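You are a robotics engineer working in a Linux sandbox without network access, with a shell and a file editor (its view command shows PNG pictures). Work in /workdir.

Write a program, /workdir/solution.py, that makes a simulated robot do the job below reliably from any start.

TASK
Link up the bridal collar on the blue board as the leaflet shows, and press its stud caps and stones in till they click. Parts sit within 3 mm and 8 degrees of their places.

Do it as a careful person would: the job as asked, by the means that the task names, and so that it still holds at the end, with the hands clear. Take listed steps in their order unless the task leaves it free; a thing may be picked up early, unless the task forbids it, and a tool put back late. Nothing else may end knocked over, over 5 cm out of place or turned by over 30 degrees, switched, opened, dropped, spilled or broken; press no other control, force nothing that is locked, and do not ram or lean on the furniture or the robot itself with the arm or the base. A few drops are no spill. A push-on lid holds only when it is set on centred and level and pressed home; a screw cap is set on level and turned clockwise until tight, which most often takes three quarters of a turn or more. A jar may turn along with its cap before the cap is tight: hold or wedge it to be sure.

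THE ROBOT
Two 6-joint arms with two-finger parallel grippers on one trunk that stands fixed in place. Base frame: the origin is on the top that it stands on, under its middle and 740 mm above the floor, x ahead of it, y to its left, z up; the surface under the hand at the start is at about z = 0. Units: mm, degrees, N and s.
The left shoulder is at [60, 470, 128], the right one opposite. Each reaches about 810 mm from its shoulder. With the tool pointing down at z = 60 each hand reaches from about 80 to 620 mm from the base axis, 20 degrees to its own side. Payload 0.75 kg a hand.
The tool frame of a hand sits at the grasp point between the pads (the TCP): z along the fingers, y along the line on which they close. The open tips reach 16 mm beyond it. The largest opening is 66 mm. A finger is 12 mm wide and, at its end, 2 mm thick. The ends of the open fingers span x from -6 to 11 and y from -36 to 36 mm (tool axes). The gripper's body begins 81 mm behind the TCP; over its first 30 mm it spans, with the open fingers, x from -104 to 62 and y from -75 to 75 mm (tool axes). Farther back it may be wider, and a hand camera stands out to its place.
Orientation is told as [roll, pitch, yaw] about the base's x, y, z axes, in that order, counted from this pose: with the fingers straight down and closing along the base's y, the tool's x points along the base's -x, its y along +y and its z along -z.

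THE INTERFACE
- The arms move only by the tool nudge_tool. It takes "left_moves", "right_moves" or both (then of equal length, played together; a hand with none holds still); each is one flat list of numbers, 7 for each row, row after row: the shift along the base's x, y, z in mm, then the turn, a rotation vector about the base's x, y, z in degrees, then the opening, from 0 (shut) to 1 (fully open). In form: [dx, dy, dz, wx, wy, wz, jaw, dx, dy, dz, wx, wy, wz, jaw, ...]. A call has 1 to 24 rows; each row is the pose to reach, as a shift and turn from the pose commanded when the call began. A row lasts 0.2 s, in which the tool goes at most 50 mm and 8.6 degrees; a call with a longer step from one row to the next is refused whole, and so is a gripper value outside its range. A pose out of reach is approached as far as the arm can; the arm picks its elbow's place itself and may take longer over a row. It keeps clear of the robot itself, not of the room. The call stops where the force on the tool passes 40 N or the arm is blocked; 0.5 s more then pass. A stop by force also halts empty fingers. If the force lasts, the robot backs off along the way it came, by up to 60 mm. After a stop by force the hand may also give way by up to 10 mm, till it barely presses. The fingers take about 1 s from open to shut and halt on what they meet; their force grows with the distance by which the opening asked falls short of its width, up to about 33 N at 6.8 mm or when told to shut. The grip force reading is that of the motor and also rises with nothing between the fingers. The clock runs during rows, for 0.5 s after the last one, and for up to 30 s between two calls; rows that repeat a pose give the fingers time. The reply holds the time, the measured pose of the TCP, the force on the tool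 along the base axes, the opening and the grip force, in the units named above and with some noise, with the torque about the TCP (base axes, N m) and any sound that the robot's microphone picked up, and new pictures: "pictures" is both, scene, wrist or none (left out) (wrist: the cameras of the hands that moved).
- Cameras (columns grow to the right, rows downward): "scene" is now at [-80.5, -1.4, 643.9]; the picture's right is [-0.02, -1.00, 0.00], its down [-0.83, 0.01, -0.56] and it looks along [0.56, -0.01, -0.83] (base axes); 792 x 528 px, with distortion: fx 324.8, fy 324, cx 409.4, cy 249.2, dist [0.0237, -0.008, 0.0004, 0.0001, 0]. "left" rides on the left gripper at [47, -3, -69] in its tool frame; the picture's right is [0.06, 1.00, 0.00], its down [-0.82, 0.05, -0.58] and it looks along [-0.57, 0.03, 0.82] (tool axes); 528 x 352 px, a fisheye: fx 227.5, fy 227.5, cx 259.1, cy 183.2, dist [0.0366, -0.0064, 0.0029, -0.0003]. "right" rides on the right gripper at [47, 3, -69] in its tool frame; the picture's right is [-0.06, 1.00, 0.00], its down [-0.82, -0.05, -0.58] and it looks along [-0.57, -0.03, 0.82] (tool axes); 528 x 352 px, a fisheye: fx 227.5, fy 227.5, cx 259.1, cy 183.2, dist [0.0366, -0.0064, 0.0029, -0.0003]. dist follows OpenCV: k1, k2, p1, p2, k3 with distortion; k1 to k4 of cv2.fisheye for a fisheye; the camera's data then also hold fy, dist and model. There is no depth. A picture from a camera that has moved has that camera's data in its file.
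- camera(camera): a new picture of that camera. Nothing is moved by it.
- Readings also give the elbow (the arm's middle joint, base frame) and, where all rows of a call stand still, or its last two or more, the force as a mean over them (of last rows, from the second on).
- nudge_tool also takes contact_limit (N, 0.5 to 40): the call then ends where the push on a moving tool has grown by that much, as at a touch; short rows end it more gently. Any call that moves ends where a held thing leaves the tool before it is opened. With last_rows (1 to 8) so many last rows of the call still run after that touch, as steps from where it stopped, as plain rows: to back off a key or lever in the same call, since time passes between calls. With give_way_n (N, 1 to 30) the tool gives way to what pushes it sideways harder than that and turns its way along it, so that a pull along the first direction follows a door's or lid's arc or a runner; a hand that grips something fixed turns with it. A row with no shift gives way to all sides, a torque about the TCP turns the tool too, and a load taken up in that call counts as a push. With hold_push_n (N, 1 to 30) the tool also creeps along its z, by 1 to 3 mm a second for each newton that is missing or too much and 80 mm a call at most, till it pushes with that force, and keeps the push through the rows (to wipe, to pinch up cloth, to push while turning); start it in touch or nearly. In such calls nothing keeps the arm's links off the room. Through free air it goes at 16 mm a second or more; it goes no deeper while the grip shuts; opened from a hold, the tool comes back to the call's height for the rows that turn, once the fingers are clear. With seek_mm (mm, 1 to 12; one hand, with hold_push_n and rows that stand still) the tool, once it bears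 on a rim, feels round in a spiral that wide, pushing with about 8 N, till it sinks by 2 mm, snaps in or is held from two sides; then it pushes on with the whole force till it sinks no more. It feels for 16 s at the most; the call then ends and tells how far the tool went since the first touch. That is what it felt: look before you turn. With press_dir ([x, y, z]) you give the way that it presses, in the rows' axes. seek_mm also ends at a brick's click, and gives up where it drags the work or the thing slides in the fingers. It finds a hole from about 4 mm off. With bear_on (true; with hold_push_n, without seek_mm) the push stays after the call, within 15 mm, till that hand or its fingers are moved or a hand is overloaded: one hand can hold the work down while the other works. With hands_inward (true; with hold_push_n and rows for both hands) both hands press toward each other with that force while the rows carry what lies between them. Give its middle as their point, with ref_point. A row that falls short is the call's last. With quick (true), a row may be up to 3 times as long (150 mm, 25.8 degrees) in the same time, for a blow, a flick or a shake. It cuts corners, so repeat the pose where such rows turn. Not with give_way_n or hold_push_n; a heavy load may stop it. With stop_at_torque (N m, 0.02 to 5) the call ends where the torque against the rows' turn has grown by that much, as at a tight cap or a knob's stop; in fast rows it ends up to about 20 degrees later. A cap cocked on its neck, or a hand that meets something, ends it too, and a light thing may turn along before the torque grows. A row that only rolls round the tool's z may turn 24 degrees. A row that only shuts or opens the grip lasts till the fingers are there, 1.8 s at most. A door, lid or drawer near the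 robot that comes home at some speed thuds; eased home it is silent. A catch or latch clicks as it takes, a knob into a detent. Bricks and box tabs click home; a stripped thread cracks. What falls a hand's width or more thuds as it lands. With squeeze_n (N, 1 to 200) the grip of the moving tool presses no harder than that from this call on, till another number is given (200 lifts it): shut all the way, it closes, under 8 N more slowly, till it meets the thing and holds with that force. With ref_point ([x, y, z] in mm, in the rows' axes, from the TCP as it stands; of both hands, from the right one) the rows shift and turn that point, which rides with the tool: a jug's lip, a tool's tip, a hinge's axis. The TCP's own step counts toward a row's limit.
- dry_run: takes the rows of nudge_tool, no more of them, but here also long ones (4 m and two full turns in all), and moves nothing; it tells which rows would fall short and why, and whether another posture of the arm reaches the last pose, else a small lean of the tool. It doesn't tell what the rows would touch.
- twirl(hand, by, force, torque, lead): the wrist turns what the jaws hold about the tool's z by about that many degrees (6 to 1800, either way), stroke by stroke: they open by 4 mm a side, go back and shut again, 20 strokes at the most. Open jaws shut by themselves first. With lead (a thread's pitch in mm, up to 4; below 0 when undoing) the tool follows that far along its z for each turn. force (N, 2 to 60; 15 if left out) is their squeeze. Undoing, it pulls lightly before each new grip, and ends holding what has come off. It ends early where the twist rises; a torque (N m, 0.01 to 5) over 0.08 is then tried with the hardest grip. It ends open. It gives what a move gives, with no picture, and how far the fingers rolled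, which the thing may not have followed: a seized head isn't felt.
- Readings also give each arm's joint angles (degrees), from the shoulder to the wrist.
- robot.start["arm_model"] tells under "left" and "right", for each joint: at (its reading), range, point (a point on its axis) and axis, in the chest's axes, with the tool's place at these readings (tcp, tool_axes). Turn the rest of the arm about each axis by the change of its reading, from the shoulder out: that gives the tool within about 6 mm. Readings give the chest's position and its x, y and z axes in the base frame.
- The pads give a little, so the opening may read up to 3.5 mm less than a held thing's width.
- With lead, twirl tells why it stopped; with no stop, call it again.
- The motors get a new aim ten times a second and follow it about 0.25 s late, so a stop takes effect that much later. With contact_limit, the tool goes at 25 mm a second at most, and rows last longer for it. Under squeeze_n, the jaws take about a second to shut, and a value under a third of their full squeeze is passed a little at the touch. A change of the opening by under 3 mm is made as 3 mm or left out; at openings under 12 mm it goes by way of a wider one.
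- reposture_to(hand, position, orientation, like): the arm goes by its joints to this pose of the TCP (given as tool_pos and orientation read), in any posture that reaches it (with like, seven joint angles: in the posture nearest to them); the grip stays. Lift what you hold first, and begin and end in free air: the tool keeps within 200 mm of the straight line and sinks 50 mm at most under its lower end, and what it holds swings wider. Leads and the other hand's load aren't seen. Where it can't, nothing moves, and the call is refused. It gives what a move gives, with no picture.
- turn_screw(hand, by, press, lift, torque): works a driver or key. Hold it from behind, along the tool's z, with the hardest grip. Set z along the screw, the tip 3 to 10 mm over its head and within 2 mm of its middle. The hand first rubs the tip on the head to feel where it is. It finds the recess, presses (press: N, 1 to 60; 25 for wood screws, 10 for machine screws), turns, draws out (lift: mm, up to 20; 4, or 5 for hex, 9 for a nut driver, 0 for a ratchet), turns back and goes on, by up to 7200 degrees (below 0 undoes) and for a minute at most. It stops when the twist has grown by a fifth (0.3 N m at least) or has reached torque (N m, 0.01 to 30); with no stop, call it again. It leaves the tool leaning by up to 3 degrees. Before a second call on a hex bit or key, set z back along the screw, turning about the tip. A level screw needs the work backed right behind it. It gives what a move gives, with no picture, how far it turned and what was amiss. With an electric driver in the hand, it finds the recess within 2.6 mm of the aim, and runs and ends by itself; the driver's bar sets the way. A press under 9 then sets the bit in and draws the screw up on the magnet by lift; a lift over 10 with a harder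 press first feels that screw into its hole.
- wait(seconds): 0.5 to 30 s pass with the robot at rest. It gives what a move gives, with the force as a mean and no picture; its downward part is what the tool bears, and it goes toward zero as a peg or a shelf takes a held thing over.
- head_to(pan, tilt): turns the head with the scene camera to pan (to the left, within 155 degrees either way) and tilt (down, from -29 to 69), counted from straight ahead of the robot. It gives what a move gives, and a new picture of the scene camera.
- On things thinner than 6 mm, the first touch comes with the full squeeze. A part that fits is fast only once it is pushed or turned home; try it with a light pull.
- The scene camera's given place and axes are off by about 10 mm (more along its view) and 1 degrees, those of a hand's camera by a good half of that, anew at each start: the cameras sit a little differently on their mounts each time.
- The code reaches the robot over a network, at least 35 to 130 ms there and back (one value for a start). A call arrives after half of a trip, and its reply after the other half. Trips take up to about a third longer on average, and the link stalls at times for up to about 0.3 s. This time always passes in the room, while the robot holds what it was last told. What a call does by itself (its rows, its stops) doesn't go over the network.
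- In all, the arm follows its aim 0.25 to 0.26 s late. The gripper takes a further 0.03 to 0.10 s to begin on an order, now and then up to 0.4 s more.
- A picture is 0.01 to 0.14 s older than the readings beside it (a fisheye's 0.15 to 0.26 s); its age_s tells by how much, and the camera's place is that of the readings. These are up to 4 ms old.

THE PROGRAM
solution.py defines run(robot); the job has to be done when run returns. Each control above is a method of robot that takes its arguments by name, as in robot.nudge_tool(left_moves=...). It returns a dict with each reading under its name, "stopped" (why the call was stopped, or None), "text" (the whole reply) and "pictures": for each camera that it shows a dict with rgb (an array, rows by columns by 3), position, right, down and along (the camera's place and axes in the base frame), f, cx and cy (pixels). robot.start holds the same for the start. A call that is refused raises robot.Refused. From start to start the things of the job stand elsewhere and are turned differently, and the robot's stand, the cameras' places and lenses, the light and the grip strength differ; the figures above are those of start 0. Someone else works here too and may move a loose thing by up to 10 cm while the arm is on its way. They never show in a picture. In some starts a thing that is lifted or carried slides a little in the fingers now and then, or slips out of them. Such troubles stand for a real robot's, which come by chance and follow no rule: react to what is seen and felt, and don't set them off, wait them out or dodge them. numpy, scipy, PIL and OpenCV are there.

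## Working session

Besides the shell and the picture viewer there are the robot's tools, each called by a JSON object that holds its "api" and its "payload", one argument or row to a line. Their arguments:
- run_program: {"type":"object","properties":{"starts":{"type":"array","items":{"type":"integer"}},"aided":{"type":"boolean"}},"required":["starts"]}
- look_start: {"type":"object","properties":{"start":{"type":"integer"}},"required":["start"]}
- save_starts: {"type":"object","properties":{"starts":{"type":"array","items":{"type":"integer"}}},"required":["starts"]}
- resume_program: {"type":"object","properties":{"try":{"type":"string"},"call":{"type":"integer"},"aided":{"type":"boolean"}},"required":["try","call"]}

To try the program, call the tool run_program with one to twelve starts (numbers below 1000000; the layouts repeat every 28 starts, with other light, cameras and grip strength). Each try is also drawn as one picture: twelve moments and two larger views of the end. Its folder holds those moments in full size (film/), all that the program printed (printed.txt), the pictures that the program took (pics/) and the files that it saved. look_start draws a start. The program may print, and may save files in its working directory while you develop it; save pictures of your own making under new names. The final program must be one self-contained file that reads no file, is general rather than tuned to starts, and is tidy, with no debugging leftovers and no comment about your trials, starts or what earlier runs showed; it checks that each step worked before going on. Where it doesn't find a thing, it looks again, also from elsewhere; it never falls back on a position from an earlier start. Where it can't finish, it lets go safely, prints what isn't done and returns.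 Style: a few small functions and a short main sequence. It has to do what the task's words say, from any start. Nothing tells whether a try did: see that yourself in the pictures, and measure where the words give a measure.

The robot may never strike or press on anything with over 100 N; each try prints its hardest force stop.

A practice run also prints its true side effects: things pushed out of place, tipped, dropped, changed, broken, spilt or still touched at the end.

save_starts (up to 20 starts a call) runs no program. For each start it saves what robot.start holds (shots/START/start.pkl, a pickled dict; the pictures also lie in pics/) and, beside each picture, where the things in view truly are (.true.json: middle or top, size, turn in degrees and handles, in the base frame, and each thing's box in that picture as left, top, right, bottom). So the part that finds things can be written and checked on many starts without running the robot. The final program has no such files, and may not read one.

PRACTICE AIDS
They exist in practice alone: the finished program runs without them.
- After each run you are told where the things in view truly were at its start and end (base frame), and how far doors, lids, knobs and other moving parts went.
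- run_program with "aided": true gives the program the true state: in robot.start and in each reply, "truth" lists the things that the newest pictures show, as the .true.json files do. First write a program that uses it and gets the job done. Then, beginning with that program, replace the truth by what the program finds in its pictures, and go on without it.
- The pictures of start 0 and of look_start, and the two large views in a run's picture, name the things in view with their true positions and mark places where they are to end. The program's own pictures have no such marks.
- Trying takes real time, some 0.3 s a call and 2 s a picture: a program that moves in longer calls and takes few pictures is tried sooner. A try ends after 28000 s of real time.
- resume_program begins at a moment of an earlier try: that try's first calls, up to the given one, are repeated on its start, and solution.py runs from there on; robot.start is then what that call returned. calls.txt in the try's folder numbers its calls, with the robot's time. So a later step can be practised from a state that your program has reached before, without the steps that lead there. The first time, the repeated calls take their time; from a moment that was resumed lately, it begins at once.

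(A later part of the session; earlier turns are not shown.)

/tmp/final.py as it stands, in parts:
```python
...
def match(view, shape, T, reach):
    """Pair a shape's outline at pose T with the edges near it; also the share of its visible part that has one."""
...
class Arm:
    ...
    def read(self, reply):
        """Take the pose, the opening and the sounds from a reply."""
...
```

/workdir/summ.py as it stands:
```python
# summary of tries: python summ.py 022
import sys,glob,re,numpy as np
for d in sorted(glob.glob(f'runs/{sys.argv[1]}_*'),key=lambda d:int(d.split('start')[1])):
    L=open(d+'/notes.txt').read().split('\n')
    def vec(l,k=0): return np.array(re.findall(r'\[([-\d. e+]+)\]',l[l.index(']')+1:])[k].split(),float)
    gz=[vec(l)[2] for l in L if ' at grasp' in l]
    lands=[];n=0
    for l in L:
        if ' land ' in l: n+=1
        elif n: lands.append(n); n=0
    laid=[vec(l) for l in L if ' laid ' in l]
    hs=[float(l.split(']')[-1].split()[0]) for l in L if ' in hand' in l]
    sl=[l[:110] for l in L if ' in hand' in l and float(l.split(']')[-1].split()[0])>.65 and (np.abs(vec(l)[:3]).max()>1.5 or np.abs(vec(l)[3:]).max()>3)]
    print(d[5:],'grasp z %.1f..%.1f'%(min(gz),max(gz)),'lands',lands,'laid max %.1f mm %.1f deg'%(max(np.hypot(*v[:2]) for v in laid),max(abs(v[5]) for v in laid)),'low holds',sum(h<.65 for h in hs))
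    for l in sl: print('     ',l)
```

{"api": "run_program", "payload": {
  "starts": [91,92,93,94,96,97,98,99,100,101,102,110]
}}

```text
start 91: the program ran to its end; ended at 841 s after 539 calls; force stops 0; side effects: none; picture: runs/040_start91/film.png
truly, at the start (base frame, mm): long pendant plate middle [183.0, 138.0, 6.0], turned 140.0 degrees; left end plate middle [505.0, 304.0, 5.0], turned 66.0 degrees; right end plate middle [377.0, 190.0, 5.0], turned -82.0 degrees; link plate middle [192.0, 259.0, 4.0], turned -114.0 degrees; link plate middle [307.0, 320.0, 4.0], turned -20.0 degrees; stud cap middle [125.0, -161.0, 6.0], turned -150.0 degrees; stud cap middle [289.0, -271.0, 6.0], turned 96.0 degrees; stud cap middle [429.0, -197.0, 6.0], turned 123.0 degrees; stud cap middle [356.0, -267.0, 6.0], turned 111.0 degrees; red cabochon middle [294.0, -226.0, 8.0], turned -115.0 degrees; white cabochon middle [420.0, -297.0, 7.0], turned -51.0 degrees; white cabochon middle [160.0, -185.0, 7.0], turned -129.0 degrees; green cabochon middle [346.0, -325.0, 8.0], turned 42.0 degrees; green cabochon middle [181.0, -406.0, 8.0], turned -137.0 degrees; blue cabochon middle [480.0, -315.0, 8.0], turned 139.0 degrees; blue cabochon middle [233.0, -213.0, 8.0], turned 36.0 degrees
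truly, at the end (base frame, mm): long pendant plate middle [247.0, -30.0, 22.0], turned -90.0 degrees; left end plate middle [341.0, 67.0, 21.0], turned -152.0 degrees; right end plate middle [341.0, -128.0, 21.0], turned -27.0 degrees; link plate middle [281.0, -86.0, 20.0], turned -58.0 degrees; link plate middle [281.0, 25.0, 20.0], turned -122.0 degrees; stud cap middle [277.0, -4.0, 26.0], turned 180.0 degrees; stud cap middle [277.0, -57.0, 27.0], turned 142.0 degrees; stud cap middle [306.0, 41.0, 27.0], turned 135.0 degrees; stud cap middle [306.0, -102.0, 27.0], turned 129.0 degrees; red cabochon middle [272.0, -30.0, 26.0], turned 64.0 degrees; white cabochon middle [245.0, -30.0, 25.0], turned -20.0 degrees; white cabochon middle [222.0, -30.0, 25.0], turned -175.0 degrees; green cabochon middle [285.0, -83.0, 26.0], turned 134.0 degrees; green cabochon middle [285.0, 22.0, 26.0], turned 52.0 degrees; blue cabochon middle [326.0, 60.0, 26.0], turned 166.0 degrees; blue cabochon middle [326.0, -121.0, 26.0], turned 84.0 degrees
[164] REPLY t=284.6 ['stopped in row 5 (right hand): the held thing left the tool; the commanded pose is now the measured one']
Setback: the right arm was stopped: stopped in row 5 (right hand): the held thing left the tool; the commanded pose is now the measured one.
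[327] REPLY t=535.1 ['the right tool went since the first touch: [-1.7, -0.7, -6.2]', 'stopped in row 2 (right hand): it sank and bears again, or is held from two sides; the commanded pose is now the measured one']
The collar is done.
cpu 68.1

start 92: the program ran to its end; ended at 790 s after 507 calls; force stops 0; side effects: none; picture: runs/040_start92/film.png
truly, at the start (base frame, mm): long pendant plate middle [124.0, 124.0, 6.0], turned 144.0 degrees; left end plate middle [458.0, 258.0, 5.0], turned -172.0 degrees; right end plate middle [421.0, 111.0, 5.0], turned -119.0 degrees; link plate middle [170.0, 238.0, 4.0], turned 53.0 degrees; link plate middle [330.0, 234.0, 4.0], turned -6.0 degrees; stud cap middle [246.0, -312.0, 6.0], turned -168.0 degrees; stud cap middle [345.0, -379.0, 6.0], turned 129.0 degrees; stud cap middle [275.0, -269.0, 6.0], turned -79.0 degrees; stud cap middle [156.0, -364.0, 6.0], turned 8.0 degrees; red cabochon middle [274.0, -449.0, 8.0], turned 5.0 degrees; white cabochon middle [286.0, -373.0, 7.0], turned 160.0 degrees; white cabochon middle [408.0, -417.0, 7.0], turned 63.0 degrees; green cabochon middle [171.0, -36.0, 8.0], turned 167.0 degrees; green cabochon middle [409.0, -322.0, 8.0], turned 90.0 degrees; blue cabochon middle [460.0, -297.0, 8.0], turned 125.0 degrees; blue cabochon middle [136.0, -223.0, 8.0], turned 62.0 degrees
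truly, at the end (base frame, mm): long pendant plate middle [246.0, -80.0, 22.0], turned -90.0 degrees; left end plate middle [341.0, 16.0, 21.0], turned -156.0 degrees; right end plate middle [341.0, -176.0, 21.0], turned -23.0 degrees; link plate middle [279.0, -136.0, 20.0], turned -60.0 degrees; link plate middle [279.0, -24.0, 20.0], turned -121.0 degrees; stud cap middle [277.0, -106.0, 26.0], turned 87.0 degrees; stud cap middle [304.0, -7.0, 26.0], turned 168.0 degrees; stud cap middle [277.0, -53.0, 26.0], turned -63.0 degrees; stud cap middle [304.0, -153.0, 26.0], turned 75.0 degrees; red cabochon middle [271.0, -80.0, 26.0], turned 51.0 degrees; white cabochon middle [244.0, -80.0, 25.0], turned 146.0 degrees; white cabochon middle [221.0, -80.0, 25.0], turned 64.0 degrees; green cabochon middle [284.0, -133.0, 26.0], turned 94.0 degrees; green cabochon middle [283.0, -27.0, 26.0], turned 134.0 degrees; blue cabochon middle [325.0, 10.0, 26.0], turned 164.0 degrees; blue cabochon middle [325.0, -170.0, 26.0], turned 101.0 degrees
Setback: the left end plate is no longer there.
The collar is done.
cpu 70.5

start 93: the program ran to its end; ended at 839 s after 548 calls; force stops 0; side effects: none; picture: runs/040_start93/film.png
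truly, at the start (base frame, mm): long pendant plate middle [260.0, 162.0, 6.0], turned -95.0 degrees; left end plate middle [370.0, 206.0, 5.0], turned -91.0 degrees; right end plate middle [216.0, 274.0, 5.0], turned -89.0 degrees; link plate middle [139.0, 303.0, 4.0], turned -82.0 degrees; link plate middle [85.0, 124.0, 4.0], turned -131.0 degrees; stud cap middle [113.0, -102.0, 6.0], turned -14.0 degrees; stud cap middle [206.0, -446.0, 6.0], turned 65.0 degrees; stud cap middle [169.0, -262.0, 6.0], turned 28.0 degrees; stud cap middle [338.0, -348.0, 6.0], turned 130.0 degrees; red cabochon middle [394.0, -59.0, 8.0], turned -33.0 degrees; white cabochon middle [444.0, -341.0, 7.0], turned 79.0 degrees; white cabochon middle [164.0, -324.0, 7.0], turned -152.0 degrees; green cabochon middle [238.0, -279.0, 8.0], turned 23.0 degrees; green cabochon middle [232.0, -343.0, 8.0], turned 92.0 degrees; blue cabochon middle [474.0, -266.0, 8.0], turned 56.0 degrees; blue cabochon middle [68.0, -131.0, 8.0], turned 29.0 degrees
truly, at the end (base frame, mm): long pendant plate middle [196.0, -30.0, 22.0], turned -90.0 degrees; left end plate middle [291.0, 67.0, 21.0], turned -152.0 degrees; right end plate middle [291.0, -126.0, 21.0], turned -26.0 degrees; link plate middle [231.0, 25.0, 20.0], turned -123.0 degrees; link plate middle [230.0, -85.0, 20.0], turned -59.0 degrees; stud cap middle [227.0, -3.0, 27.0], turned 46.0 degrees; stud cap middle [256.0, 41.0, 26.0], turned 122.0 degrees; stud cap middle [227.0, -56.0, 26.0], turned 57.0 degrees; stud cap middle [255.0, -101.0, 26.0], turned 165.0 degrees; red cabochon middle [221.0, -30.0, 26.0], turned -139.0 degrees; white cabochon middle [171.0, -30.0, 25.0], turned 94.0 degrees; white cabochon middle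 [194.0, -30.0, 25.0], turned 162.0 degrees; green cabochon middle [235.0, 22.0, 26.0], turned 48.0 degrees; green cabochon middle [235.0, -83.0, 26.0], turned 167.0 degrees; blue cabochon middle [276.0, 60.0, 26.0], turned 113.0 degrees; blue cabochon middle [276.0, -120.0, 26.0], turned 78.0 degrees
[149] REPLY t=256.8 ['stopped in row 10 (left hand): the held thing left the tool; the commanded pose is now the measured one']
Setback: the left arm was stopped: stopped in row 10 (left hand): the held thing left the tool; the commanded pose is now the measured one.
[189] REPLY t=322.2 ['the right tool went since the first touch: [-0.1, -3.6, -8.3]', 'stopped in row 2 (right hand): it sank and bears again, or is held from two sides; the commanded pose is now the measured one']
[414] REPLY t=649.3 ['the right tool went since the first touch: [0.1, 2.7, 0.1]']
The collar is done.
cpu 68.8

start 94: the program ran to its end; ended at 830 s after 517 calls; force stops 0; side effects: none; picture: runs/040_start94/film.png
truly, at the start (base frame, mm): long pendant plate middle [71.0, 102.0, 6.0], turned 171.0 degrees; left end plate middle [377.0, 243.0, 5.0], turned 2.0 degrees; right end plate middle [199.0, 139.0, 5.0], turned 72.0 degrees; link plate middle [18.0, 268.0, 4.0], turned -136.0 degrees; link plate middle [212.0, 270.0, 4.0], turned 86.0 degrees; stud cap middle [200.0, -284.0, 6.0], turned 171.0 degrees; stud cap middle [291.0, -391.0, 6.0], turned 26.0 degrees; stud cap middle [232.0, -439.0, 6.0], turned 3.0 degrees; stud cap middle [276.0, -262.0, 6.0], turned 178.0 degrees; red cabochon middle [357.0, -112.0, 8.0], turned 115.0 degrees; white cabochon middle [354.0, 31.0, 7.0], turned -171.0 degrees; white cabochon middle [379.0, -330.0, 7.0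], turned -72.0 degrees; green cabochon middle [190.0, -438.0, 8.0], turned -91.0 degrees; green cabochon middle [-16.0, -260.0, 8.0], turned -101.0 degrees; blue cabochon middle [59.0, -217.0, 8.0], turned -104.0 degrees; blue cabochon middle [361.0, -232.0, 8.0], turned 61.0 degrees
truly, at the end (base frame, mm): long pendant plate middle [148.0, -80.0, 22.0], turned -91.0 degrees; left end plate middle [241.0, 18.0, 21.0], turned -151.0 degrees; right end plate middle [241.0, -176.0, 21.0], turned -23.0 degrees; link plate middle [179.0, -136.0, 20.0], turned -61.0 degrees; link plate middle [182.0, -25.0, 20.0], turned -122.0 degrees; stud cap middle [179.0, -54.0, 26.0], turned -174.0 degrees; stud cap middle [204.0, -153.0, 26.0], turned 80.0 degrees; stud cap middle [207.0, -9.0, 26.0], turned 55.0 degrees; stud cap middle [178.0, -106.0, 27.0], turned -138.0 degrees; red cabochon middle [173.0, -80.0, 26.0], turned -15.0 degrees; white cabochon middle [123.0, -79.0, 25.0], turned 24.0 degrees; white cabochon middle [146.0, -80.0, 25.0], turned 102.0 degrees; green cabochon middle [186.0, -28.0, 26.0], turned -32.0 degrees; green cabochon middle [184.0, -134.0, 26.0], turned -101.0 degrees; blue cabochon middle [225.0, -170.0, 26.0], turned -96.0 degrees; blue cabochon middle [226.0, 11.0, 26.0], turned -75.0 degrees
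Setback: the link plate is no longer there.
[277] REPLY t=481.4 ['the right tool went since the first touch: [-0.9, -1.5, -5.8]', 'stopped in row 2 (right hand): it sank and bears again, or is held from two sides; the commanded pose is now the measured one']
[502] REPLY t=808.6 ['the right tool went since the first touch: [-0.1, -0.5, -4.5]', 'heard: snap', 'stopped in row 2 (right hand): it sank and bears again, or is held from two sides; the commanded pose is now the measured one']
The collar is done.
cpu 64.9

start 96: the program ran to its end; ended at 841 s after 512 calls; force stops 0; side effects: none; picture: runs/040_start96/film.png
truly, at the start (base frame, mm): long pendant plate middle [227.0, 110.0, 6.0], turned -20.0 degrees; left end plate middle [451.0, 204.0, 5.0], turned -91.0 degrees; right end plate middle [362.0, 146.0, 5.0], turned -86.0 degrees; link plate middle [90.0, 103.0, 4.0], turned 163.0 degrees; link plate middle [333.0, 270.0, 4.0], turned 19.0 degrees; stud cap middle [132.0, -78.0, 6.0], turned -165.0 degrees; stud cap middle [305.0, -424.0, 6.0], turned 25.0 degrees; stud cap middle [177.0, -232.0, 6.0], turned -135.0 degrees; stud cap middle [454.0, -372.0, 6.0], turned 19.0 degrees; red cabochon middle [408.0, -273.0, 8.0], turned 131.0 degrees; white cabochon middle [416.0, -430.0, 7.0], turned 100.0 degrees; white cabochon middle [452.0, -131.0, 7.0], turned 58.0 degrees; green cabochon middle [324.0, -256.0, 8.0], turned -78.0 degrees; green cabochon middle [84.0, -73.0, 8.0], turned 67.0 degrees; blue cabochon middle [247.0, -262.0, 8.0], turned 134.0 degrees; blue cabochon middle [462.0, 16.0, 8.0], turned 7.0 degrees
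truly, at the end (base frame, mm): long pendant plate middle [247.0, -80.0, 22.0], turned -91.0 degrees; left end plate middle [341.0, 17.0, 21.0], turned -153.0 degrees; right end plate middle [341.0, -176.0, 21.0], turned -23.0 degrees; link plate middle [279.0, -137.0, 20.0], turned -59.0 degrees; link plate middle [281.0, -26.0, 20.0], turned -122.0 degrees; stud cap middle [277.0, -107.0, 26.0], turned -150.0 degrees; stud cap middle [304.0, -153.0, 26.0], turned 63.0 degrees; stud cap middle [278.0, -54.0, 26.0], turned -121.0 degrees; stud cap middle [306.0, -9.0, 26.0], turned 90.0 degrees; red cabochon middle [272.0, -81.0, 26.0], turned -8.0 degrees; white cabochon middle [245.0, -80.0, 25.0], turned 100.0 degrees; white cabochon middle [222.0, -80.0, 25.0], turned 41.0 degrees; green cabochon middle [285.0, -28.0, 26.0], turned -64.0 degrees; green cabochon middle [283.0, -134.0, 26.0], turned -143.0 degrees; blue cabochon middle [325.0, -170.0, 26.0], turned -174.0 degrees; blue cabochon middle [326.0, 10.0, 26.0], turned 50.0 degrees
[71] REPLY t=131.5 ['the right tool went since the first touch: [0.4, 0.1, -3.1]']
[170] REPLY t=310.4 ['stopped in row 23 (left hand): the held thing left the tool; the commanded pose is now the measured one']
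Setback: the left arm was stopped: stopped in row 23 (left hand): the held thing left the tool; the commanded pose is now the measured one.
[190] REPLY t=338.0 ['stopped in row 7 (left hand): the held thing left the tool; the commanded pose is now the measured one']
Setback: the left arm was stopped: stopped in row 7 (left hand): the held thing left the tool; the commanded pose is now the measured one.
[397] REPLY t=670.7 ['the right tool went since the first touch: [-1.8, 0.4, -2.9]']
The collar is done.
cpu 77.5

start 97: the program ran to its end; ended at 1003 s after 671 calls; force stops 0; side effects: none; picture: runs/040_start97/film.png
truly, at the start (base frame, mm): long pendant plate middle [162.0, 169.0, 6.0], turned 117.0 degrees; left end plate middle [409.0, 250.0, 5.0], turned -86.0 degrees; right end plate middle [286.0, 183.0, 5.0], turned -105.0 degrees; link plate middle [141.0, 282.0, 4.0], turned -131.0 degrees; link plate middle [257.0, 299.0, 4.0], turned 15.0 degrees; stud cap middle [360.0, -208.0, 6.0], turned 150.0 degrees; stud cap middle [115.0, 55.0, 6.0], turned -144.0 degrees; stud cap middle [262.0, -299.0, 6.0], turned 153.0 degrees; stud cap middle [396.0, -325.0, 6.0], turned -139.0 degrees; red cabochon middle [405.0, -139.0, 8.0], turned 108.0 degrees; white cabochon middle [382.0, 87.0, 7.0], turned -105.0 degrees; white cabochon middle [100.0, -138.0, 7.0], turned 178.0 degrees; green cabochon middle [233.0, -427.0, 8.0], turned 16.0 degrees; green cabochon middle [70.0, -35.0, 8.0], turned -3.0 degrees; blue cabochon middle [316.0, -288.0, 8.0], turned 144.0 degrees; blue cabochon middle [247.0, -244.0, 8.0], turned -30.0 degrees
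truly, at the end (base frame, mm): long pendant plate middle [196.0, -30.0, 22.0], turned -91.0 degrees; left end plate middle [291.0, 67.0, 21.0], turned -153.0 degrees; right end plate middle [291.0, -127.0, 21.0], turned -24.0 degrees; link plate middle [230.0, -87.0, 20.0], turned -58.0 degrees; link plate middle [231.0, 25.0, 20.0], turned -122.0 degrees; stud cap middle [255.0, -102.0, 26.0], turned 127.0 degrees; stud cap middle [227.0, -4.0, 26.0], turned -83.0 degrees; stud cap middle [227.0, -57.0, 26.0], turned -148.0 degrees; stud cap middle [256.0, 41.0, 26.0], turned -51.0 degrees; red cabochon middle [221.0, -31.0, 26.0], turned -25.0 degrees; white cabochon middle [171.0, -30.0, 25.0], turned 62.0 degrees; white cabochon middle [194.0, -30.0, 25.0], turned 124.0 degrees; green cabochon middle [235.0, 22.0, 26.0], turned 61.0 degrees; green cabochon middle [234.0, -84.0, 26.0], turned 153.0 degrees; blue cabochon middle [276.0, 60.0, 26.0], turned 142.0 degrees; blue cabochon middle [276.0, -120.0, 26.0], turned 54.0 degrees
[258] REPLY t=411.4 ['the right tool went since the first touch: [-0.4, 0.1, -1.5]', 'heard: snap', 'stopped in row 2 (right hand): it sank and bears again, or is held from two sides; the commanded pose is now the measured one']
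[439] REPLY t=684.2 ['the right tool went since the first touch: [-0.5, 0.4, -1.2]']
[455] TAKE OFF blue stone [ 297.75 -107.45   25.  ] 1.5
Setback: the blue stone has not clicked in.
[481] RIGHTING blue stone right 23.0339464496129 90.0 90.0
[496] RIGHTING blue stone right 14.482923547757977 90.0 20.00000000000001
[534] REPLY t=813.5 ['the right tool went since the first touch: [0.2, -0.1, -3.8]', 'heard: snap', 'stopped in row 2 (right hand): it sank and bears again, or is held from two sides; the commanded pose is now the measured one']
The collar is done.
cpu 74.4

start 98: the program ran to its end; ended at 1024 s after 650 calls; force stops 0; side effects: none; picture: runs/040_start98/film.png
truly, at the start (base frame, mm): long pendant plate middle [207.0, 227.0, 6.0], turned -93.0 degrees; left end plate middle [446.0, 366.0, 5.0], turned 52.0 degrees; right end plate middle [328.0, 278.0, 5.0], turned -68.0 degrees; link plate middle [219.0, 366.0, 4.0], turned 117.0 degrees; link plate middle [61.0, 248.0, 4.0], turned 111.0 degrees; stud cap middle [335.0, -171.0, 6.0], turned 153.0 degrees; stud cap middle [105.0, -4.0, 6.0], turned -99.0 degrees; stud cap middle [289.0, -266.0, 6.0], turned -121.0 degrees; stud cap middle [200.0, -183.0, 6.0], turned 62.0 degrees; red cabochon middle [252.0, -210.0, 8.0], turned 109.0 degrees; white cabochon middle [120.0, 185.0, 7.0], turned -103.0 degrees; white cabochon middle [233.0, -401.0, 7.0], turned -152.0 degrees; green cabochon middle [72.0, 60.0, 8.0], turned 60.0 degrees; green cabochon middle [402.0, -145.0, 8.0], turned 171.0 degrees; blue cabochon middle [183.0, -239.0, 8.0], turned -101.0 degrees; blue cabochon middle [45.0, -229.0, 8.0], turned 95.0 degrees
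truly, at the end (base frame, mm): long pendant plate middle [196.0, 21.0, 22.0], turned -89.0 degrees; left end plate middle [291.0, 117.0, 21.0], turned -156.0 degrees; right end plate middle [291.0, -76.0, 21.0], turned -26.0 degrees; link plate middle [230.0, 77.0, 20.0], turned -122.0 degrees; link plate middle [230.0, -35.0, 20.0], turned -59.0 degrees; stud cap middle [255.0, 92.0, 26.0], turned 148.0 degrees; stud cap middle [227.0, 47.0, 26.0], turned 128.0 degrees; stud cap middle [255.0, -51.0, 26.0], turned -100.0 degrees; stud cap middle [227.0, -5.0, 26.0], turned 93.0 degrees; red cabochon middle [221.0, 21.0, 26.0], turned 1.0 degrees; white cabochon middle [171.0, 20.0, 25.0], turned -45.0 degrees; white cabochon middle [194.0, 20.0, 25.0], turned -115.0 degrees; green cabochon middle [234.0, -32.0, 26.0], turned 151.0 degrees; green cabochon middle [234.0, 75.0, 26.0], turned -53.0 degrees; blue cabochon middle [275.0, -70.0, 26.0], turned -77.0 degrees; blue cabochon middle [276.0, 110.0, 26.0], turned 15.0 degrees
[166] REPLY t=296.7 ['the left tool went since the first touch: [-0.9, 1.3, -8.4]', 'stopped in row 2 (left hand): it sank and bears again, or is held from two sides; the commanded pose is now the measured one']
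[360] REPLY t=579.5 ['the right tool went since the first touch: [3.1, -2.8, -4.2]']
[372] TAKE OFF white stone [203.32  22.11  25.  ] 1.5
Setback: the white stone has not clicked in.
[471] REPLY t=745.4 ['the right tool went since the first touch: [-1.4, -3.4, -2.8]', 'stopped in row 2 (right hand): it sank and bears again, or is held from two sides; the commanded pose is now the measured one']
[578] REPLY t=913.5 ['the left tool went since the first touch: [-0.6, 3.0, -5.4]', 'stopped in row 2 (left hand): it sank and bears again, or is held from two sides; the commanded pose is now the measured one']
The collar is done.
cpu 70.5

start 99: the program ran to its end; ended at 866 s after 540 calls; force stops 0; side effects: none; picture: runs/040_start99/film.png
truly, at the start (base frame, mm): long pendant plate middle [55.0, 114.0, 6.0], turned 112.0 degrees; left end plate middle [481.0, 302.0, 5.0], turned 64.0 degrees; right end plate middle [353.0, 225.0, 5.0], turned -122.0 degrees; link plate middle [113.0, 256.0, 4.0], turned -159.0 degrees; link plate middle [243.0, 272.0, 4.0], turned -88.0 degrees; stud cap middle [351.0, -202.0, 6.0], turned 4.0 degrees; stud cap middle [405.0, -2.0, 6.0], turned 111.0 degrees; stud cap middle [222.0, -387.0, 6.0], turned 87.0 degrees; stud cap middle [251.0, -223.0, 6.0], turned -98.0 degrees; red cabochon middle [330.0, -292.0, 8.0], turned -134.0 degrees; white cabochon middle [77.0, -240.0, 7.0], turned 35.0 degrees; white cabochon middle [99.0, -176.0, 7.0], turned 4.0 degrees; green cabochon middle [230.0, -302.0, 8.0], turned 80.0 degrees; green cabochon middle [407.0, -181.0, 8.0], turned 7.0 degrees; blue cabochon middle [337.0, -236.0, 8.0], turned 117.0 degrees; blue cabochon middle [434.0, -333.0, 8.0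], turned 37.0 degrees
truly, at the end (base frame, mm): long pendant plate middle [197.0, -30.0, 22.0], turned -89.0 degrees; left end plate middle [291.0, 67.0, 21.0], turned -153.0 degrees; right end plate middle [291.0, -127.0, 21.0], turned -29.0 degrees; link plate middle [232.0, -85.0, 20.0], turned -56.0 degrees; link plate middle [231.0, 26.0, 20.0], turned -124.0 degrees; stud cap middle [257.0, -100.0, 26.0], turned -6.0 degrees; stud cap middle [256.0, 41.0, 26.0], turned -28.0 degrees; stud cap middle [228.0, -56.0, 26.0], turned 149.0 degrees; stud cap middle [227.0, -3.0, 26.0], turned -82.0 degrees; red cabochon middle [222.0, -29.0, 26.0], turned -106.0 degrees; white cabochon middle [172.0, -30.0, 25.0], turned -39.0 degrees; white cabochon middle [195.0, -30.0, 25.0], turned -70.0 degrees; green cabochon middle [236.0, -82.0, 26.0], turned 143.0 degrees; green cabochon middle [235.0, 23.0, 26.0], turned 79.0 degrees; blue cabochon middle [276.0, -119.0, 26.0], turned -166.0 degrees; blue cabochon middle [277.0, 60.0, 26.0], turned 109.0 degrees
[66] REPLY t=127.3 ['the left tool went since the first touch: [-1.6, 1.0, -1.2]', 'stopped in row 2 (left hand): it sank and bears again, or is held from two sides; the commanded pose is now the measured one']
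[203] REPLY t=363.4 ['stopped in row 6 (left hand): the held thing left the tool; the commanded pose is now the measured one']
Setback: the left arm was stopped: stopped in row 6 (left hand): the held thing left the tool; the commanded pose is now the measured one.
[219] REPLY t=387.2 ['stopped in row 5 (left hand): the held thing left the tool; the commanded pose is now the measured one']
Setback: the left arm was stopped: stopped in row 5 (left hand): the held thing left the tool; the commanded pose is now the measured one.
[389] REPLY t=642.2 ['stopped in row 10 (right hand): the held thing left the tool; the commanded pose is now the measured one']
Setback: the right arm was stopped: stopped in row 10 (right hand): the held thing left the tool; the commanded pose is now the measured one.
[400] RIGHTING red stone right 48.57329737145104 90.0 19.999999999999975
The collar is done.
cpu 74.9

start 100: the program ran to its end; ended at 879 s after 558 calls; force stops 0; side effects: none; picture: runs/040_start100/film.png
truly, at the start (base frame, mm): long pendant plate middle [281.0, 117.0, 6.0], turned -87.0 degrees; left end plate middle [489.0, 229.0, 5.0], turned -78.0 degrees; right end plate middle [353.0, 249.0, 5.0], turned 139.0 degrees; link plate middle [127.0, 278.0, 4.0], turned 44.0 degrees; link plate middle [237.0, 211.0, 4.0], turned -94.0 degrees; stud cap middle [268.0, -339.0, 6.0], turned -23.0 degrees; stud cap middle [446.0, -230.0, 6.0], turned 56.0 degrees; stud cap middle [329.0, -457.0, 6.0], turned -4.0 degrees; stud cap middle [76.0, -309.0, 6.0], turned 28.0 degrees; red cabochon middle [232.0, -478.0, 8.0], turned 110.0 degrees; white cabochon middle [145.0, -185.0, 7.0], turned -23.0 degrees; white cabochon middle [291.0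, -373.0, 7.0], turned 18.0 degrees; green cabochon middle [384.0, -247.0, 8.0], turned 91.0 degrees; green cabochon middle [50.0, -189.0, 8.0], turned 49.0 degrees; blue cabochon middle [376.0, -420.0, 8.0], turned 31.0 degrees; blue cabochon middle [288.0, -435.0, 8.0], turned 31.0 degrees
truly, at the end (base frame, mm): long pendant plate middle [247.0, -80.0, 22.0], turned -90.0 degrees; left end plate middle [341.0, 16.0, 21.0], turned -155.0 degrees; right end plate middle [341.0, -177.0, 21.0], turned -26.0 degrees; link plate middle [281.0, -136.0, 20.0], turned -58.0 degrees; link plate middle [281.0, -25.0, 20.0], turned -122.0 degrees; stud cap middle [278.0, -107.0, 26.0], turned 39.0 degrees; stud cap middle [305.0, -9.0, 26.0], turned -112.0 degrees; stud cap middle [306.0, -151.0, 26.0], turned 44.0 degrees; stud cap middle [277.0, -54.0, 26.0], turned 15.0 degrees; red cabochon middle [272.0, -80.0, 26.0], turned -114.0 degrees; white cabochon middle [245.0, -80.0, 25.0], turned -98.0 degrees; white cabochon middle [222.0, -80.0, 25.0], turned 15.0 degrees; green cabochon middle [285.0, -27.0, 26.0], turned 89.0 degrees; green cabochon middle [285.0, -133.0, 26.0], turned 67.0 degrees; blue cabochon middle [326.0, 10.0, 26.0], turned 87.0 degrees; blue cabochon middle [326.0, -170.0, 26.0], turned 125.0 degrees
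[136] REPLY t=237.3 ['the right tool went since the first touch: [0.9, -1.0, -4.2]']
[233] REPLY t=415.4 ['the left tool went since the first touch: [-3.1, 4.1, -3.9]', 'stopped in row 2 (left hand): it sank and bears again, or is held from two sides; the commanded pose is now the measured one']
Setback: the left link does not lie flat on its mark.
[461] REPLY t=746.8 ['the right tool went since the first touch: [-1.7, -0.1, -3.8]']
The collar is done.
cpu 69.0

start 101: the program ran to its end; ended at 745 s after 482 calls; force stops 0; side effects: none; picture: runs/040_start101/film.png
truly, at the start (base frame, mm): long pendant plate middle [280.0, 168.0, 6.0], turned 179.0 degrees; left end plate middle [510.0, 272.0, 5.0], turned -102.0 degrees; right end plate middle [411.0, 222.0, 5.0], turned -81.0 degrees; link plate middle [61.0, 127.0, 4.0], turned -11.0 degrees; link plate middle [183.0, 257.0, 4.0], turned -17.0 degrees; stud cap middle [271.0, -230.0, 6.0], turned -64.0 degrees; stud cap middle [387.0, -203.0, 6.0], turned 160.0 degrees; stud cap middle [349.0, -252.0, 6.0], turned -66.0 degrees; stud cap middle [95.0, -21.0, 6.0], turned 132.0 degrees; red cabochon middle [169.0, -261.0, 8.0], turned 23.0 degrees; white cabochon middle [343.0, -296.0, 7.0], turned 157.0 degrees; white cabochon middle [329.0, -179.0, 7.0], turned -112.0 degrees; green cabochon middle [247.0, -419.0, 8.0], turned 7.0 degrees; green cabochon middle [408.0, -436.0, 8.0], turned 1.0 degrees; blue cabochon middle [443.0, -198.0, 8.0], turned 167.0 degrees; blue cabochon middle [236.0, -198.0, 8.0], turned 28.0 degrees
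truly, at the end (base frame, mm): long pendant plate middle [246.0, -31.0, 22.0], turned -91.0 degrees; left end plate middle [341.0, 67.0, 21.0], turned -152.0 degrees; right end plate middle [341.0, -127.0, 21.0], turned -26.0 degrees; link plate middle [281.0, -86.0, 20.0], turned -58.0 degrees; link plate middle [281.0, 24.0, 20.0], turned -122.0 degrees; stud cap middle [277.0, -57.0, 26.0], turned -19.0 degrees; stud cap middle [306.0, 40.0, 26.0], turned -171.0 degrees; stud cap middle [305.0, -102.0, 26.0], turned -45.0 degrees; stud cap middle [278.0, -4.0, 26.0], turned 28.0 degrees; red cabochon middle [271.0, -31.0, 26.0], turned 8.0 degrees; white cabochon middle [221.0, -30.0, 25.0], turned 125.0 degrees; white cabochon middle [244.0, -30.0, 25.0], turned -21.0 degrees; green cabochon middle [285.0, -84.0, 26.0], turned 101.0 degrees; green cabochon middle [285.0, 21.0, 26.0], turned 60.0 degrees; blue cabochon middle [326.0, 59.0, 26.0], turned 105.0 degrees; blue cabochon middle [326.0, -120.0, 26.0], turned 79.0 degrees
The collar is done.
cpu 68.3

start 102: the program ran to its end; ended at 830 s after 485 calls; force stops 0; side effects: none; picture: runs/040_start102/film.png
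truly, at the start (base frame, mm): long pendant plate middle [95.0, 97.0, 6.0], turned 50.0 degrees; left end plate middle [484.0, 272.0, 5.0], turned -9.0 degrees; right end plate middle [338.0, 164.0, 5.0], turned -93.0 degrees; link plate middle [203.0, 238.0, 4.0], turned 153.0 degrees; link plate middle [216.0, 128.0, 4.0], turned -145.0 degrees; stud cap middle [149.0, -13.0, 6.0], turned -136.0 degrees; stud cap middle [82.0, -130.0, 6.0], turned -95.0 degrees; stud cap middle [36.0, -335.0, 6.0], turned 180.0 degrees; stud cap middle [307.0, -246.0, 6.0], turned 91.0 degrees; red cabochon middle [448.0, -299.0, 8.0], turned -15.0 degrees; white cabochon middle [311.0, -291.0, 7.0], turned 77.0 degrees; white cabochon middle [293.0, -442.0, 7.0], turned 61.0 degrees; green cabochon middle [148.0, -123.0, 8.0], turned 118.0 degrees; green cabochon middle [454.0, -132.0, 8.0], turned 108.0 degrees; blue cabochon middle [177.0, -281.0, 8.0], turned 61.0 degrees; blue cabochon middle [324.0, -401.0, 8.0], turned -78.0 degrees
truly, at the end (base frame, mm): long pendant plate middle [246.0, -80.0, 22.0], turned -91.0 degrees; left end plate middle [341.0, 16.0, 21.0], turned -153.0 degrees; right end plate middle [341.0, -176.0, 21.0], turned -23.0 degrees; link plate middle [280.0, -26.0, 20.0], turned -122.0 degrees; link plate middle [279.0, -137.0, 20.0], turned -59.0 degrees; stud cap middle [277.0, -107.0, 26.0], turned -121.0 degrees; stud cap middle [304.0, -153.0, 26.0], turned -89.0 degrees; stud cap middle [277.0, -54.0, 26.0], turned 150.0 degrees; stud cap middle [306.0, -9.0, 26.0], turned -108.0 degrees; red cabochon middle [271.0, -81.0, 26.0], turned 150.0 degrees; white cabochon middle [244.0, -80.0, 25.0], turned 47.0 degrees; white cabochon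 middle [221.0, -80.0, 25.0], turned 60.0 degrees; green cabochon middle [283.0, -134.0, 26.0], turned 149.0 degrees; green cabochon middle [285.0, -28.0, 26.0], turned 2.0 degrees; blue cabochon middle [325.0, -170.0, 26.0], turned 113.0 degrees; blue cabochon middle [326.0, 9.0, 26.0], turned -37.0 degrees
Setback: the left end plate is no longer there.
[395] REPLY t=690.7 ['the right tool went since the first touch: [-2.5, 0.2, -4.3]']
The collar is done.
cpu 65.7

start 110: the program ran to its end; ended at 718 s after 443 calls; force stops 0; side effects: none; picture: runs/040_start110/film.png
truly, at the start (base frame, mm): long pendant plate middle [50.0, -118.0, 6.0], turned 8.0 degrees; left end plate middle [435.0, 5.0, 5.0], turned -103.0 degrees; right end plate middle [306.0, 44.0, 5.0], turned 160.0 degrees; link plate middle [187.0, 93.0, 4.0], turned -94.0 degrees; link plate middle [335.0, 166.0, 4.0], turned -165.0 degrees; stud cap middle [141.0, -170.0, 6.0], turned -43.0 degrees; stud cap middle [129.0, -216.0, 6.0], turned -20.0 degrees; stud cap middle [381.0, -348.0, 6.0], turned -62.0 degrees; stud cap middle [424.0, -388.0, 6.0], turned 92.0 degrees; red cabochon middle [370.0, -525.0, 8.0], turned 32.0 degrees; white cabochon middle [354.0, -28.0, 7.0], turned -25.0 degrees; white cabochon middle [451.0, -247.0, 7.0], turned 99.0 degrees; green cabochon middle [431.0, -344.0, 8.0], turned 72.0 degrees; green cabochon middle [115.0, -352.0, 8.0], turned 66.0 degrees; blue cabochon middle [265.0, -556.0, 8.0], turned -132.0 degrees; blue cabochon middle [455.0, -467.0, 8.0], turned 161.0 degrees
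truly, at the end (base frame, mm): long pendant plate middle [246.0, -181.0, 22.0], turned -91.0 degrees; left end plate middle [341.0, -84.0, 21.0], turned -154.0 degrees; right end plate middle [341.0, -277.0, 21.0], turned -25.0 degrees; link plate middle [280.0, -237.0, 20.0], turned -57.0 degrees; link plate middle [280.0, -125.0, 20.0], turned -122.0 degrees; stud cap middle [276.0, -208.0, 26.0], turned -163.0 degrees; stud cap middle [277.0, -155.0, 27.0], turned -24.0 degrees; stud cap middle [304.0, -252.0, 27.0], turned 33.0 degrees; stud cap middle [305.0, -109.0, 26.0], turned 60.0 degrees; red cabochon middle [271.0, -181.0, 26.0], turned 1.0 degrees; white cabochon middle [221.0, -180.0, 25.0], turned -101.0 degrees; white cabochon middle [244.0, -181.0, 25.0], turned -81.0 degrees; green cabochon middle [284.0, -128.0, 26.0], turned 40.0 degrees; green cabochon middle [284.0, -234.0, 26.0], turned 113.0 degrees; blue cabochon middle [325.0, -270.0, 26.0], turned -113.0 degrees; blue cabochon middle [326.0, -90.0, 26.0], turned -113.0 degrees
Setback: the link plate is no longer there.
The collar is done.
cpu 66.3
```

```bash
cd /workdir; f(){ awk -v a=$2 -v b=$3 '{n=substr($1,2)+0} n>=a&&n<=b' runs/$1/notes.txt | sed 's/np.float..//g' | grep -v "refresh" | cut -c1-170; }; f 040_start97 425 456; echo; f 040_start98 345 373; python summ.py 040
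```

```text
[425] measure blue stone [ 268.68 -232.85    0.      0.      0.      0.  ] 1.0 0.0
[428] at grasp [ 1.15 -0.44  1.38 -0.08 -0.15  0.11]
[429] in hand blue stone [ 0.    0.04 -0.08  0.    0.   -0.  ] 1.0 14.4
[434] in hand blue stone [-0.24  0.25 -0.05  0.   -0.    0.  ] 0.76 14.4
[437] land [0. 0.] [ 3.19 -0.23  5.39  0.34 -0.1   0.16] [-1.3 -0.4 15.1]
[438] land [0. 0.] [ 3.21 -0.05  5.37  0.36 -0.19 -0.03] [-1.1 -3.  15.2]
[439] REPLY t=684.2 ['the right tool went since the first touch: [-0.5, 0.4, -1.2]']
[440] land [0. 0.] [ 2.92  0.5   4.03  0.5  -0.54  1.24] [-0.7 -0.8  8.5]
[446] land [0. 0.] [-0.17 -0.14  1.97  0.07 -0.05 -0.17] [-2.7  0.9 16.6]
[451] bear 4 [-0.62  0.85  3.52  0.14  0.04 -0.3 ] [-1.5 -1.3 28.3] False
[452] bear 11 [-0.48  0.97  3.52  0.25 -0.05 -0.31] [-3.9 -2.7 28.8] False
[455] stray [(array([ 298., -107.,   25.]), (0.98)), (array([ 349., -110.,   25.]), (0.43)), (array([232., -70.,  25.]), (0.4))]
[455] TAKE OFF blue stone [ 297.75 -107.45   25.  ] 1.5

[347] at grasp [ 1.01  0.39 -0.41 -0.13 -0.07  0.34]
[348] in hand white stone [ 0.23 -0.06  0.06 -0.    0.    0.  ] 0.96 11.5
[356] in hand white stone [ 0.01  0.01  0.05 -0.   -0.    0.  ] 0.96 11.5
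[358] land [0. 0.] [-0.23  1.09  3.43  0.34 -0.09  0.1 ] [-1.4 -6.1  3.4]
[359] land [0. 0.] [-0.11  1.28  3.13  0.56 -0.15  0.1 ] [ 0.3 -1.5  8.7]
[360] REPLY t=579.5 ['the right tool went since the first touch: [3.1, -2.8, -4.2]']
[361] land [0. 0.] [ 3.07 -1.49 -0.98  0.6   0.15 -0.2 ] [ 0.3 -0.7  9.4]
[365] bear 4 [-0.23  2.49  0.36  0.14  0.25  0.04] [0.1 2.4 7.6] False
[366] bear 11 [-0.37  3.02 -0.75  0.51  0.06  0.04] [ 1.3  5.4 14.3] False
[367] bear 16 [-0.52  2.71 -0.76  0.48 -0.16  0.03] [ 0.2  1.9 15.6] False
[368] bear 21 [-0.54  2.4  -0.66  0.45 -0.07  0.04] [ 1.8  6.6 19.7] False
[369] bear 26 [-0.51  2.32 -0.76  0.48 -0.16  0.03] [ 2.6  9.2 23.7] False
[372] stray [(array([203.,  22.,  25.]), (0.94)), (array([236.,  49.,  25.]), (0.59)), (array([240.,  16.,  25.]), (0.5))]
[372] TAKE OFF white stone [203.32  22.11  25.  ] 1.5
040_start91 grasp z -0.3..2.5 lands [1, 1, 1, 1, 1, 1, 1, 1, 1, 2, 1, 2, 2, 2, 1, 1, 1] laid max 0.8 mm 1.7 deg low holds 2
040_start92 grasp z -0.5..1.6 lands [2, 2, 1, 1, 1, 1, 1, 1, 1, 1, 1, 1, 1, 2, 1, 2] laid max 1.0 mm 2.3 deg low holds 1
040_start93 grasp z -1.4..2.8 lands [1, 1, 1, 2, 1, 1, 1, 1, 1, 1, 2, 2, 2, 1, 1, 1, 1, 1] laid max 2.3 mm 1.7 deg low holds 3
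      [102] in hand right end plate [ 1.01 -0.56 -1.05  0.15 -0.34 -3.7 ] 0.87 17.8
040_start94 grasp z -0.3..0.9 lands [1, 1, 1, 1, 1, 1, 1, 1, 2, 1, 1, 1, 2, 1, 1, 1, 2, 1] laid max 0.9 mm 0.4 deg low holds 5
      [54] in hand pendant plate [-0.56  0.7   1.52  2.35  2.16 -1.06] 0.85 15.0
040_start96 grasp z -0.4..1.4 lands [2, 1, 1, 1, 1, 1, 1, 1, 1, 1, 2, 2, 2, 1, 1, 1, 1, 1] laid max 0.9 mm 1.2 deg low holds 2
040_start97 grasp z -1.0..1.8 lands [2, 1, 1, 1, 1, 1, 2, 1, 1, 1, 1, 1, 1, 2, 2, 2, 1, 1, 1, 2] laid max 1.0 mm 1.4 deg low holds 3
      [101] in hand right end plate [-1.92 -0.17  0.4  -0.36 -0.46  0.32] 0.91 17.6
      [167] in hand link plate [-2.28  0.14  0.14  0.15  0.15 -0.77] 0.95 20.9
040_start98 grasp z -1.1..1.8 lands [1, 2, 2, 2, 1, 1, 1, 1, 2, 1, 2, 1, 1, 1, 2, 1, 2, 1, 2, 1, 1] laid max 1.6 mm 1.0 deg low holds 4
040_start99 grasp z -0.7..1.1 lands [2, 1, 1, 1, 1, 1, 1, 1, 2, 1, 1, 1, 1, 1, 1, 2, 1] laid max 1.0 mm 1.8 deg low holds 3
040_start100 grasp z -1.2..1.8 lands [1, 2, 1, 1, 1, 2, 1, 1, 1, 1, 1, 1, 2, 1, 1, 2, 1, 1, 1, 1] laid max 3.0 mm 1.3 deg low holds 1
      [109] in hand right end plate [-2.07 -0.15  0.67  0.23  0.34  1.22] 0.83 17.8
      [198] in hand link plate [-1.52 -0.26 -0.23 -0.13  0.35 -0.43] 0.98 20.8
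040_start101 grasp z -1.0..1.6 lands [1, 1, 1, 1, 2, 1, 1, 1, 2, 1, 1, 1, 1, 2, 1, 1] laid max 0.8 mm 1.8 deg low holds 2
040_start102 grasp z -0.4..1.5 lands [1, 1, 1, 1, 1, 2, 1, 1, 1, 1, 1, 1, 2, 1, 1, 1, 1] laid max 1.0 mm 2.1 deg low holds 0
040_start110 grasp z -0.8..1.3 lands [1, 1, 1, 1, 1, 1, 1, 1, 2, 1, 1, 1, 1, 1, 1, 1] laid max 0.6 mm 0.3 deg low holds 0
      [103] in hand left end plate [-0.86  0.01 -1.64 -0.67 -0.13 -0.26] 0.96 17.8
      [121] in hand link plate [ 4.34  0.35 -0.16  1.22  0.23  2.92] 0.91 20.6
```

```bash
cd /workdir; cat t22.py | head -30; cat > t32.py <<'E'
import glob,re,numpy as np
rows=[]
for d in sorted(glob.glob('runs/03[3-6]*')+glob.glob('runs/040*')):
    L=open(d+'/notes.txt').read().split('\n'); part=None; seq=[]
    for l in L+['[0] plan']:
        m=re.match(r'\[(\d+)\] in hand (.*?) \[',l)
        if m: part=m[2]
        m=re.match(r'\[(\d+)\] land \[.*?\] \[(.*?)\]',l)
        if m: seq.append(np.array(m[2].split(),float))
        elif 'first touch' in l: seq.append('seek')
        elif seq and (' plan' in l or ' bear' in l or ' laid' in l):
            k=[i for i,s in enumerate(seq) if isinstance(s,str)]
            rows.append((d,part,seq[0],len(k),seq)); seq=[]
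for kind in ('stone','cap','link','end','pendant'):
    R=[r for r in rows if kind in r[1]]; m=np.array([np.hypot(*r[2][:2]) for r in R]); s=np.array([r[3]>0 for r in R])
    print(kind,len(R),'seeks',s.sum(),[(lo,int(((m>=lo)&(m<hi)).sum()),int(s[(m>=lo)&(m<hi)].sum())) for lo,hi in zip((0,.5,1,1.5,2,2.5,3),(.5,1,1.5,2,2.5,3,99))])
E
python t32.py
```

```text
import glob,pickle,sys,numpy as np
np.set_printoptions(precision=1,suppress=True,linewidth=200)
E=[]
for d in sorted(sum([glob.glob(f'runs/{a}_*') for a in sys.argv[1:]],[])):
    L=pickle.load(open(d+'/log.pkl','rb'))
    for i,(n,kw,r) in enumerate(L):
        for s in ('left','right'):
            m=kw.get(s+'_moves')
            if m is None or len(m)<7*6 or r['stopped']: continue
            j=i
            while j+1<len(L) and len(L[j+1][1].get(s+'_moves',[]))in(14,21): j+=1
            if j+1<len(L) and L[j+1][0]=='camera' and 50<r[s+'_tool_pos'][2]<75 and r[s+'_grip_width']<25 or 0:
                m=np.reshape(m,(-1,7))
                E.append((*(np.array(r[s+'_tool_pos'])-L[j][2][s+'_tool_pos']),j-i,np.diff(m[:,2])[-3:].min(),int(d[5:8])*1000+int(d.split('start')[1]),i))
E=np.array(E); print(len(E),'z pct',np.percentile(E[:,2],[0,1,5,25,50,75,95,99,100]),'xy',np.percentile(np.hypot(*E[:,:2].T),[50,90,99,100]),'corr',E[:,3].mean())
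print(E[np.argsort(E[:,2])[:10]])
for lo,hi in ((-60,-38),(-38,-30),(-30,-20),(-20,0)):
    k=(E[:,4]>=lo)&(E[:,4]<hi)
    if k.any(): print(lo,hi,k.sum(),E[k,2].mean().round(1),E[k,2].std().round(1))
stone 405 seeks 72 [(0, 132, 5), (0.5, 149, 18), (1, 72, 17), (1.5, 34, 18), (2, 8, 5), (2.5, 4, 4), (3, 6, 5)]
cap 236 seeks 6 [(0, 67, 0), (0.5, 113, 2), (1, 40, 0), (1.5, 11, 2), (2, 2, 0), (2.5, 1, 1), (3, 2, 1)]
link 121 seeks 7 [(0, 33, 0), (0.5, 53, 0), (1, 24, 2), (1.5, 7, 2), (2, 3, 2), (2.5, 1, 1), (3, 0, 0)]
end 180 seeks 12 [(0, 61, 0), (0.5, 89, 1), (1, 21, 4), (1.5, 6, 4), (2, 2, 2), (2.5, 0, 0), (3, 1, 1)]
pendant 60 seeks 7 [(0, 22, 0), (0.5, 25, 1), (1, 8, 2), (1.5, 3, 2), (2, 1, 1), (2.5, 0, 0), (3, 1, 1)]
```

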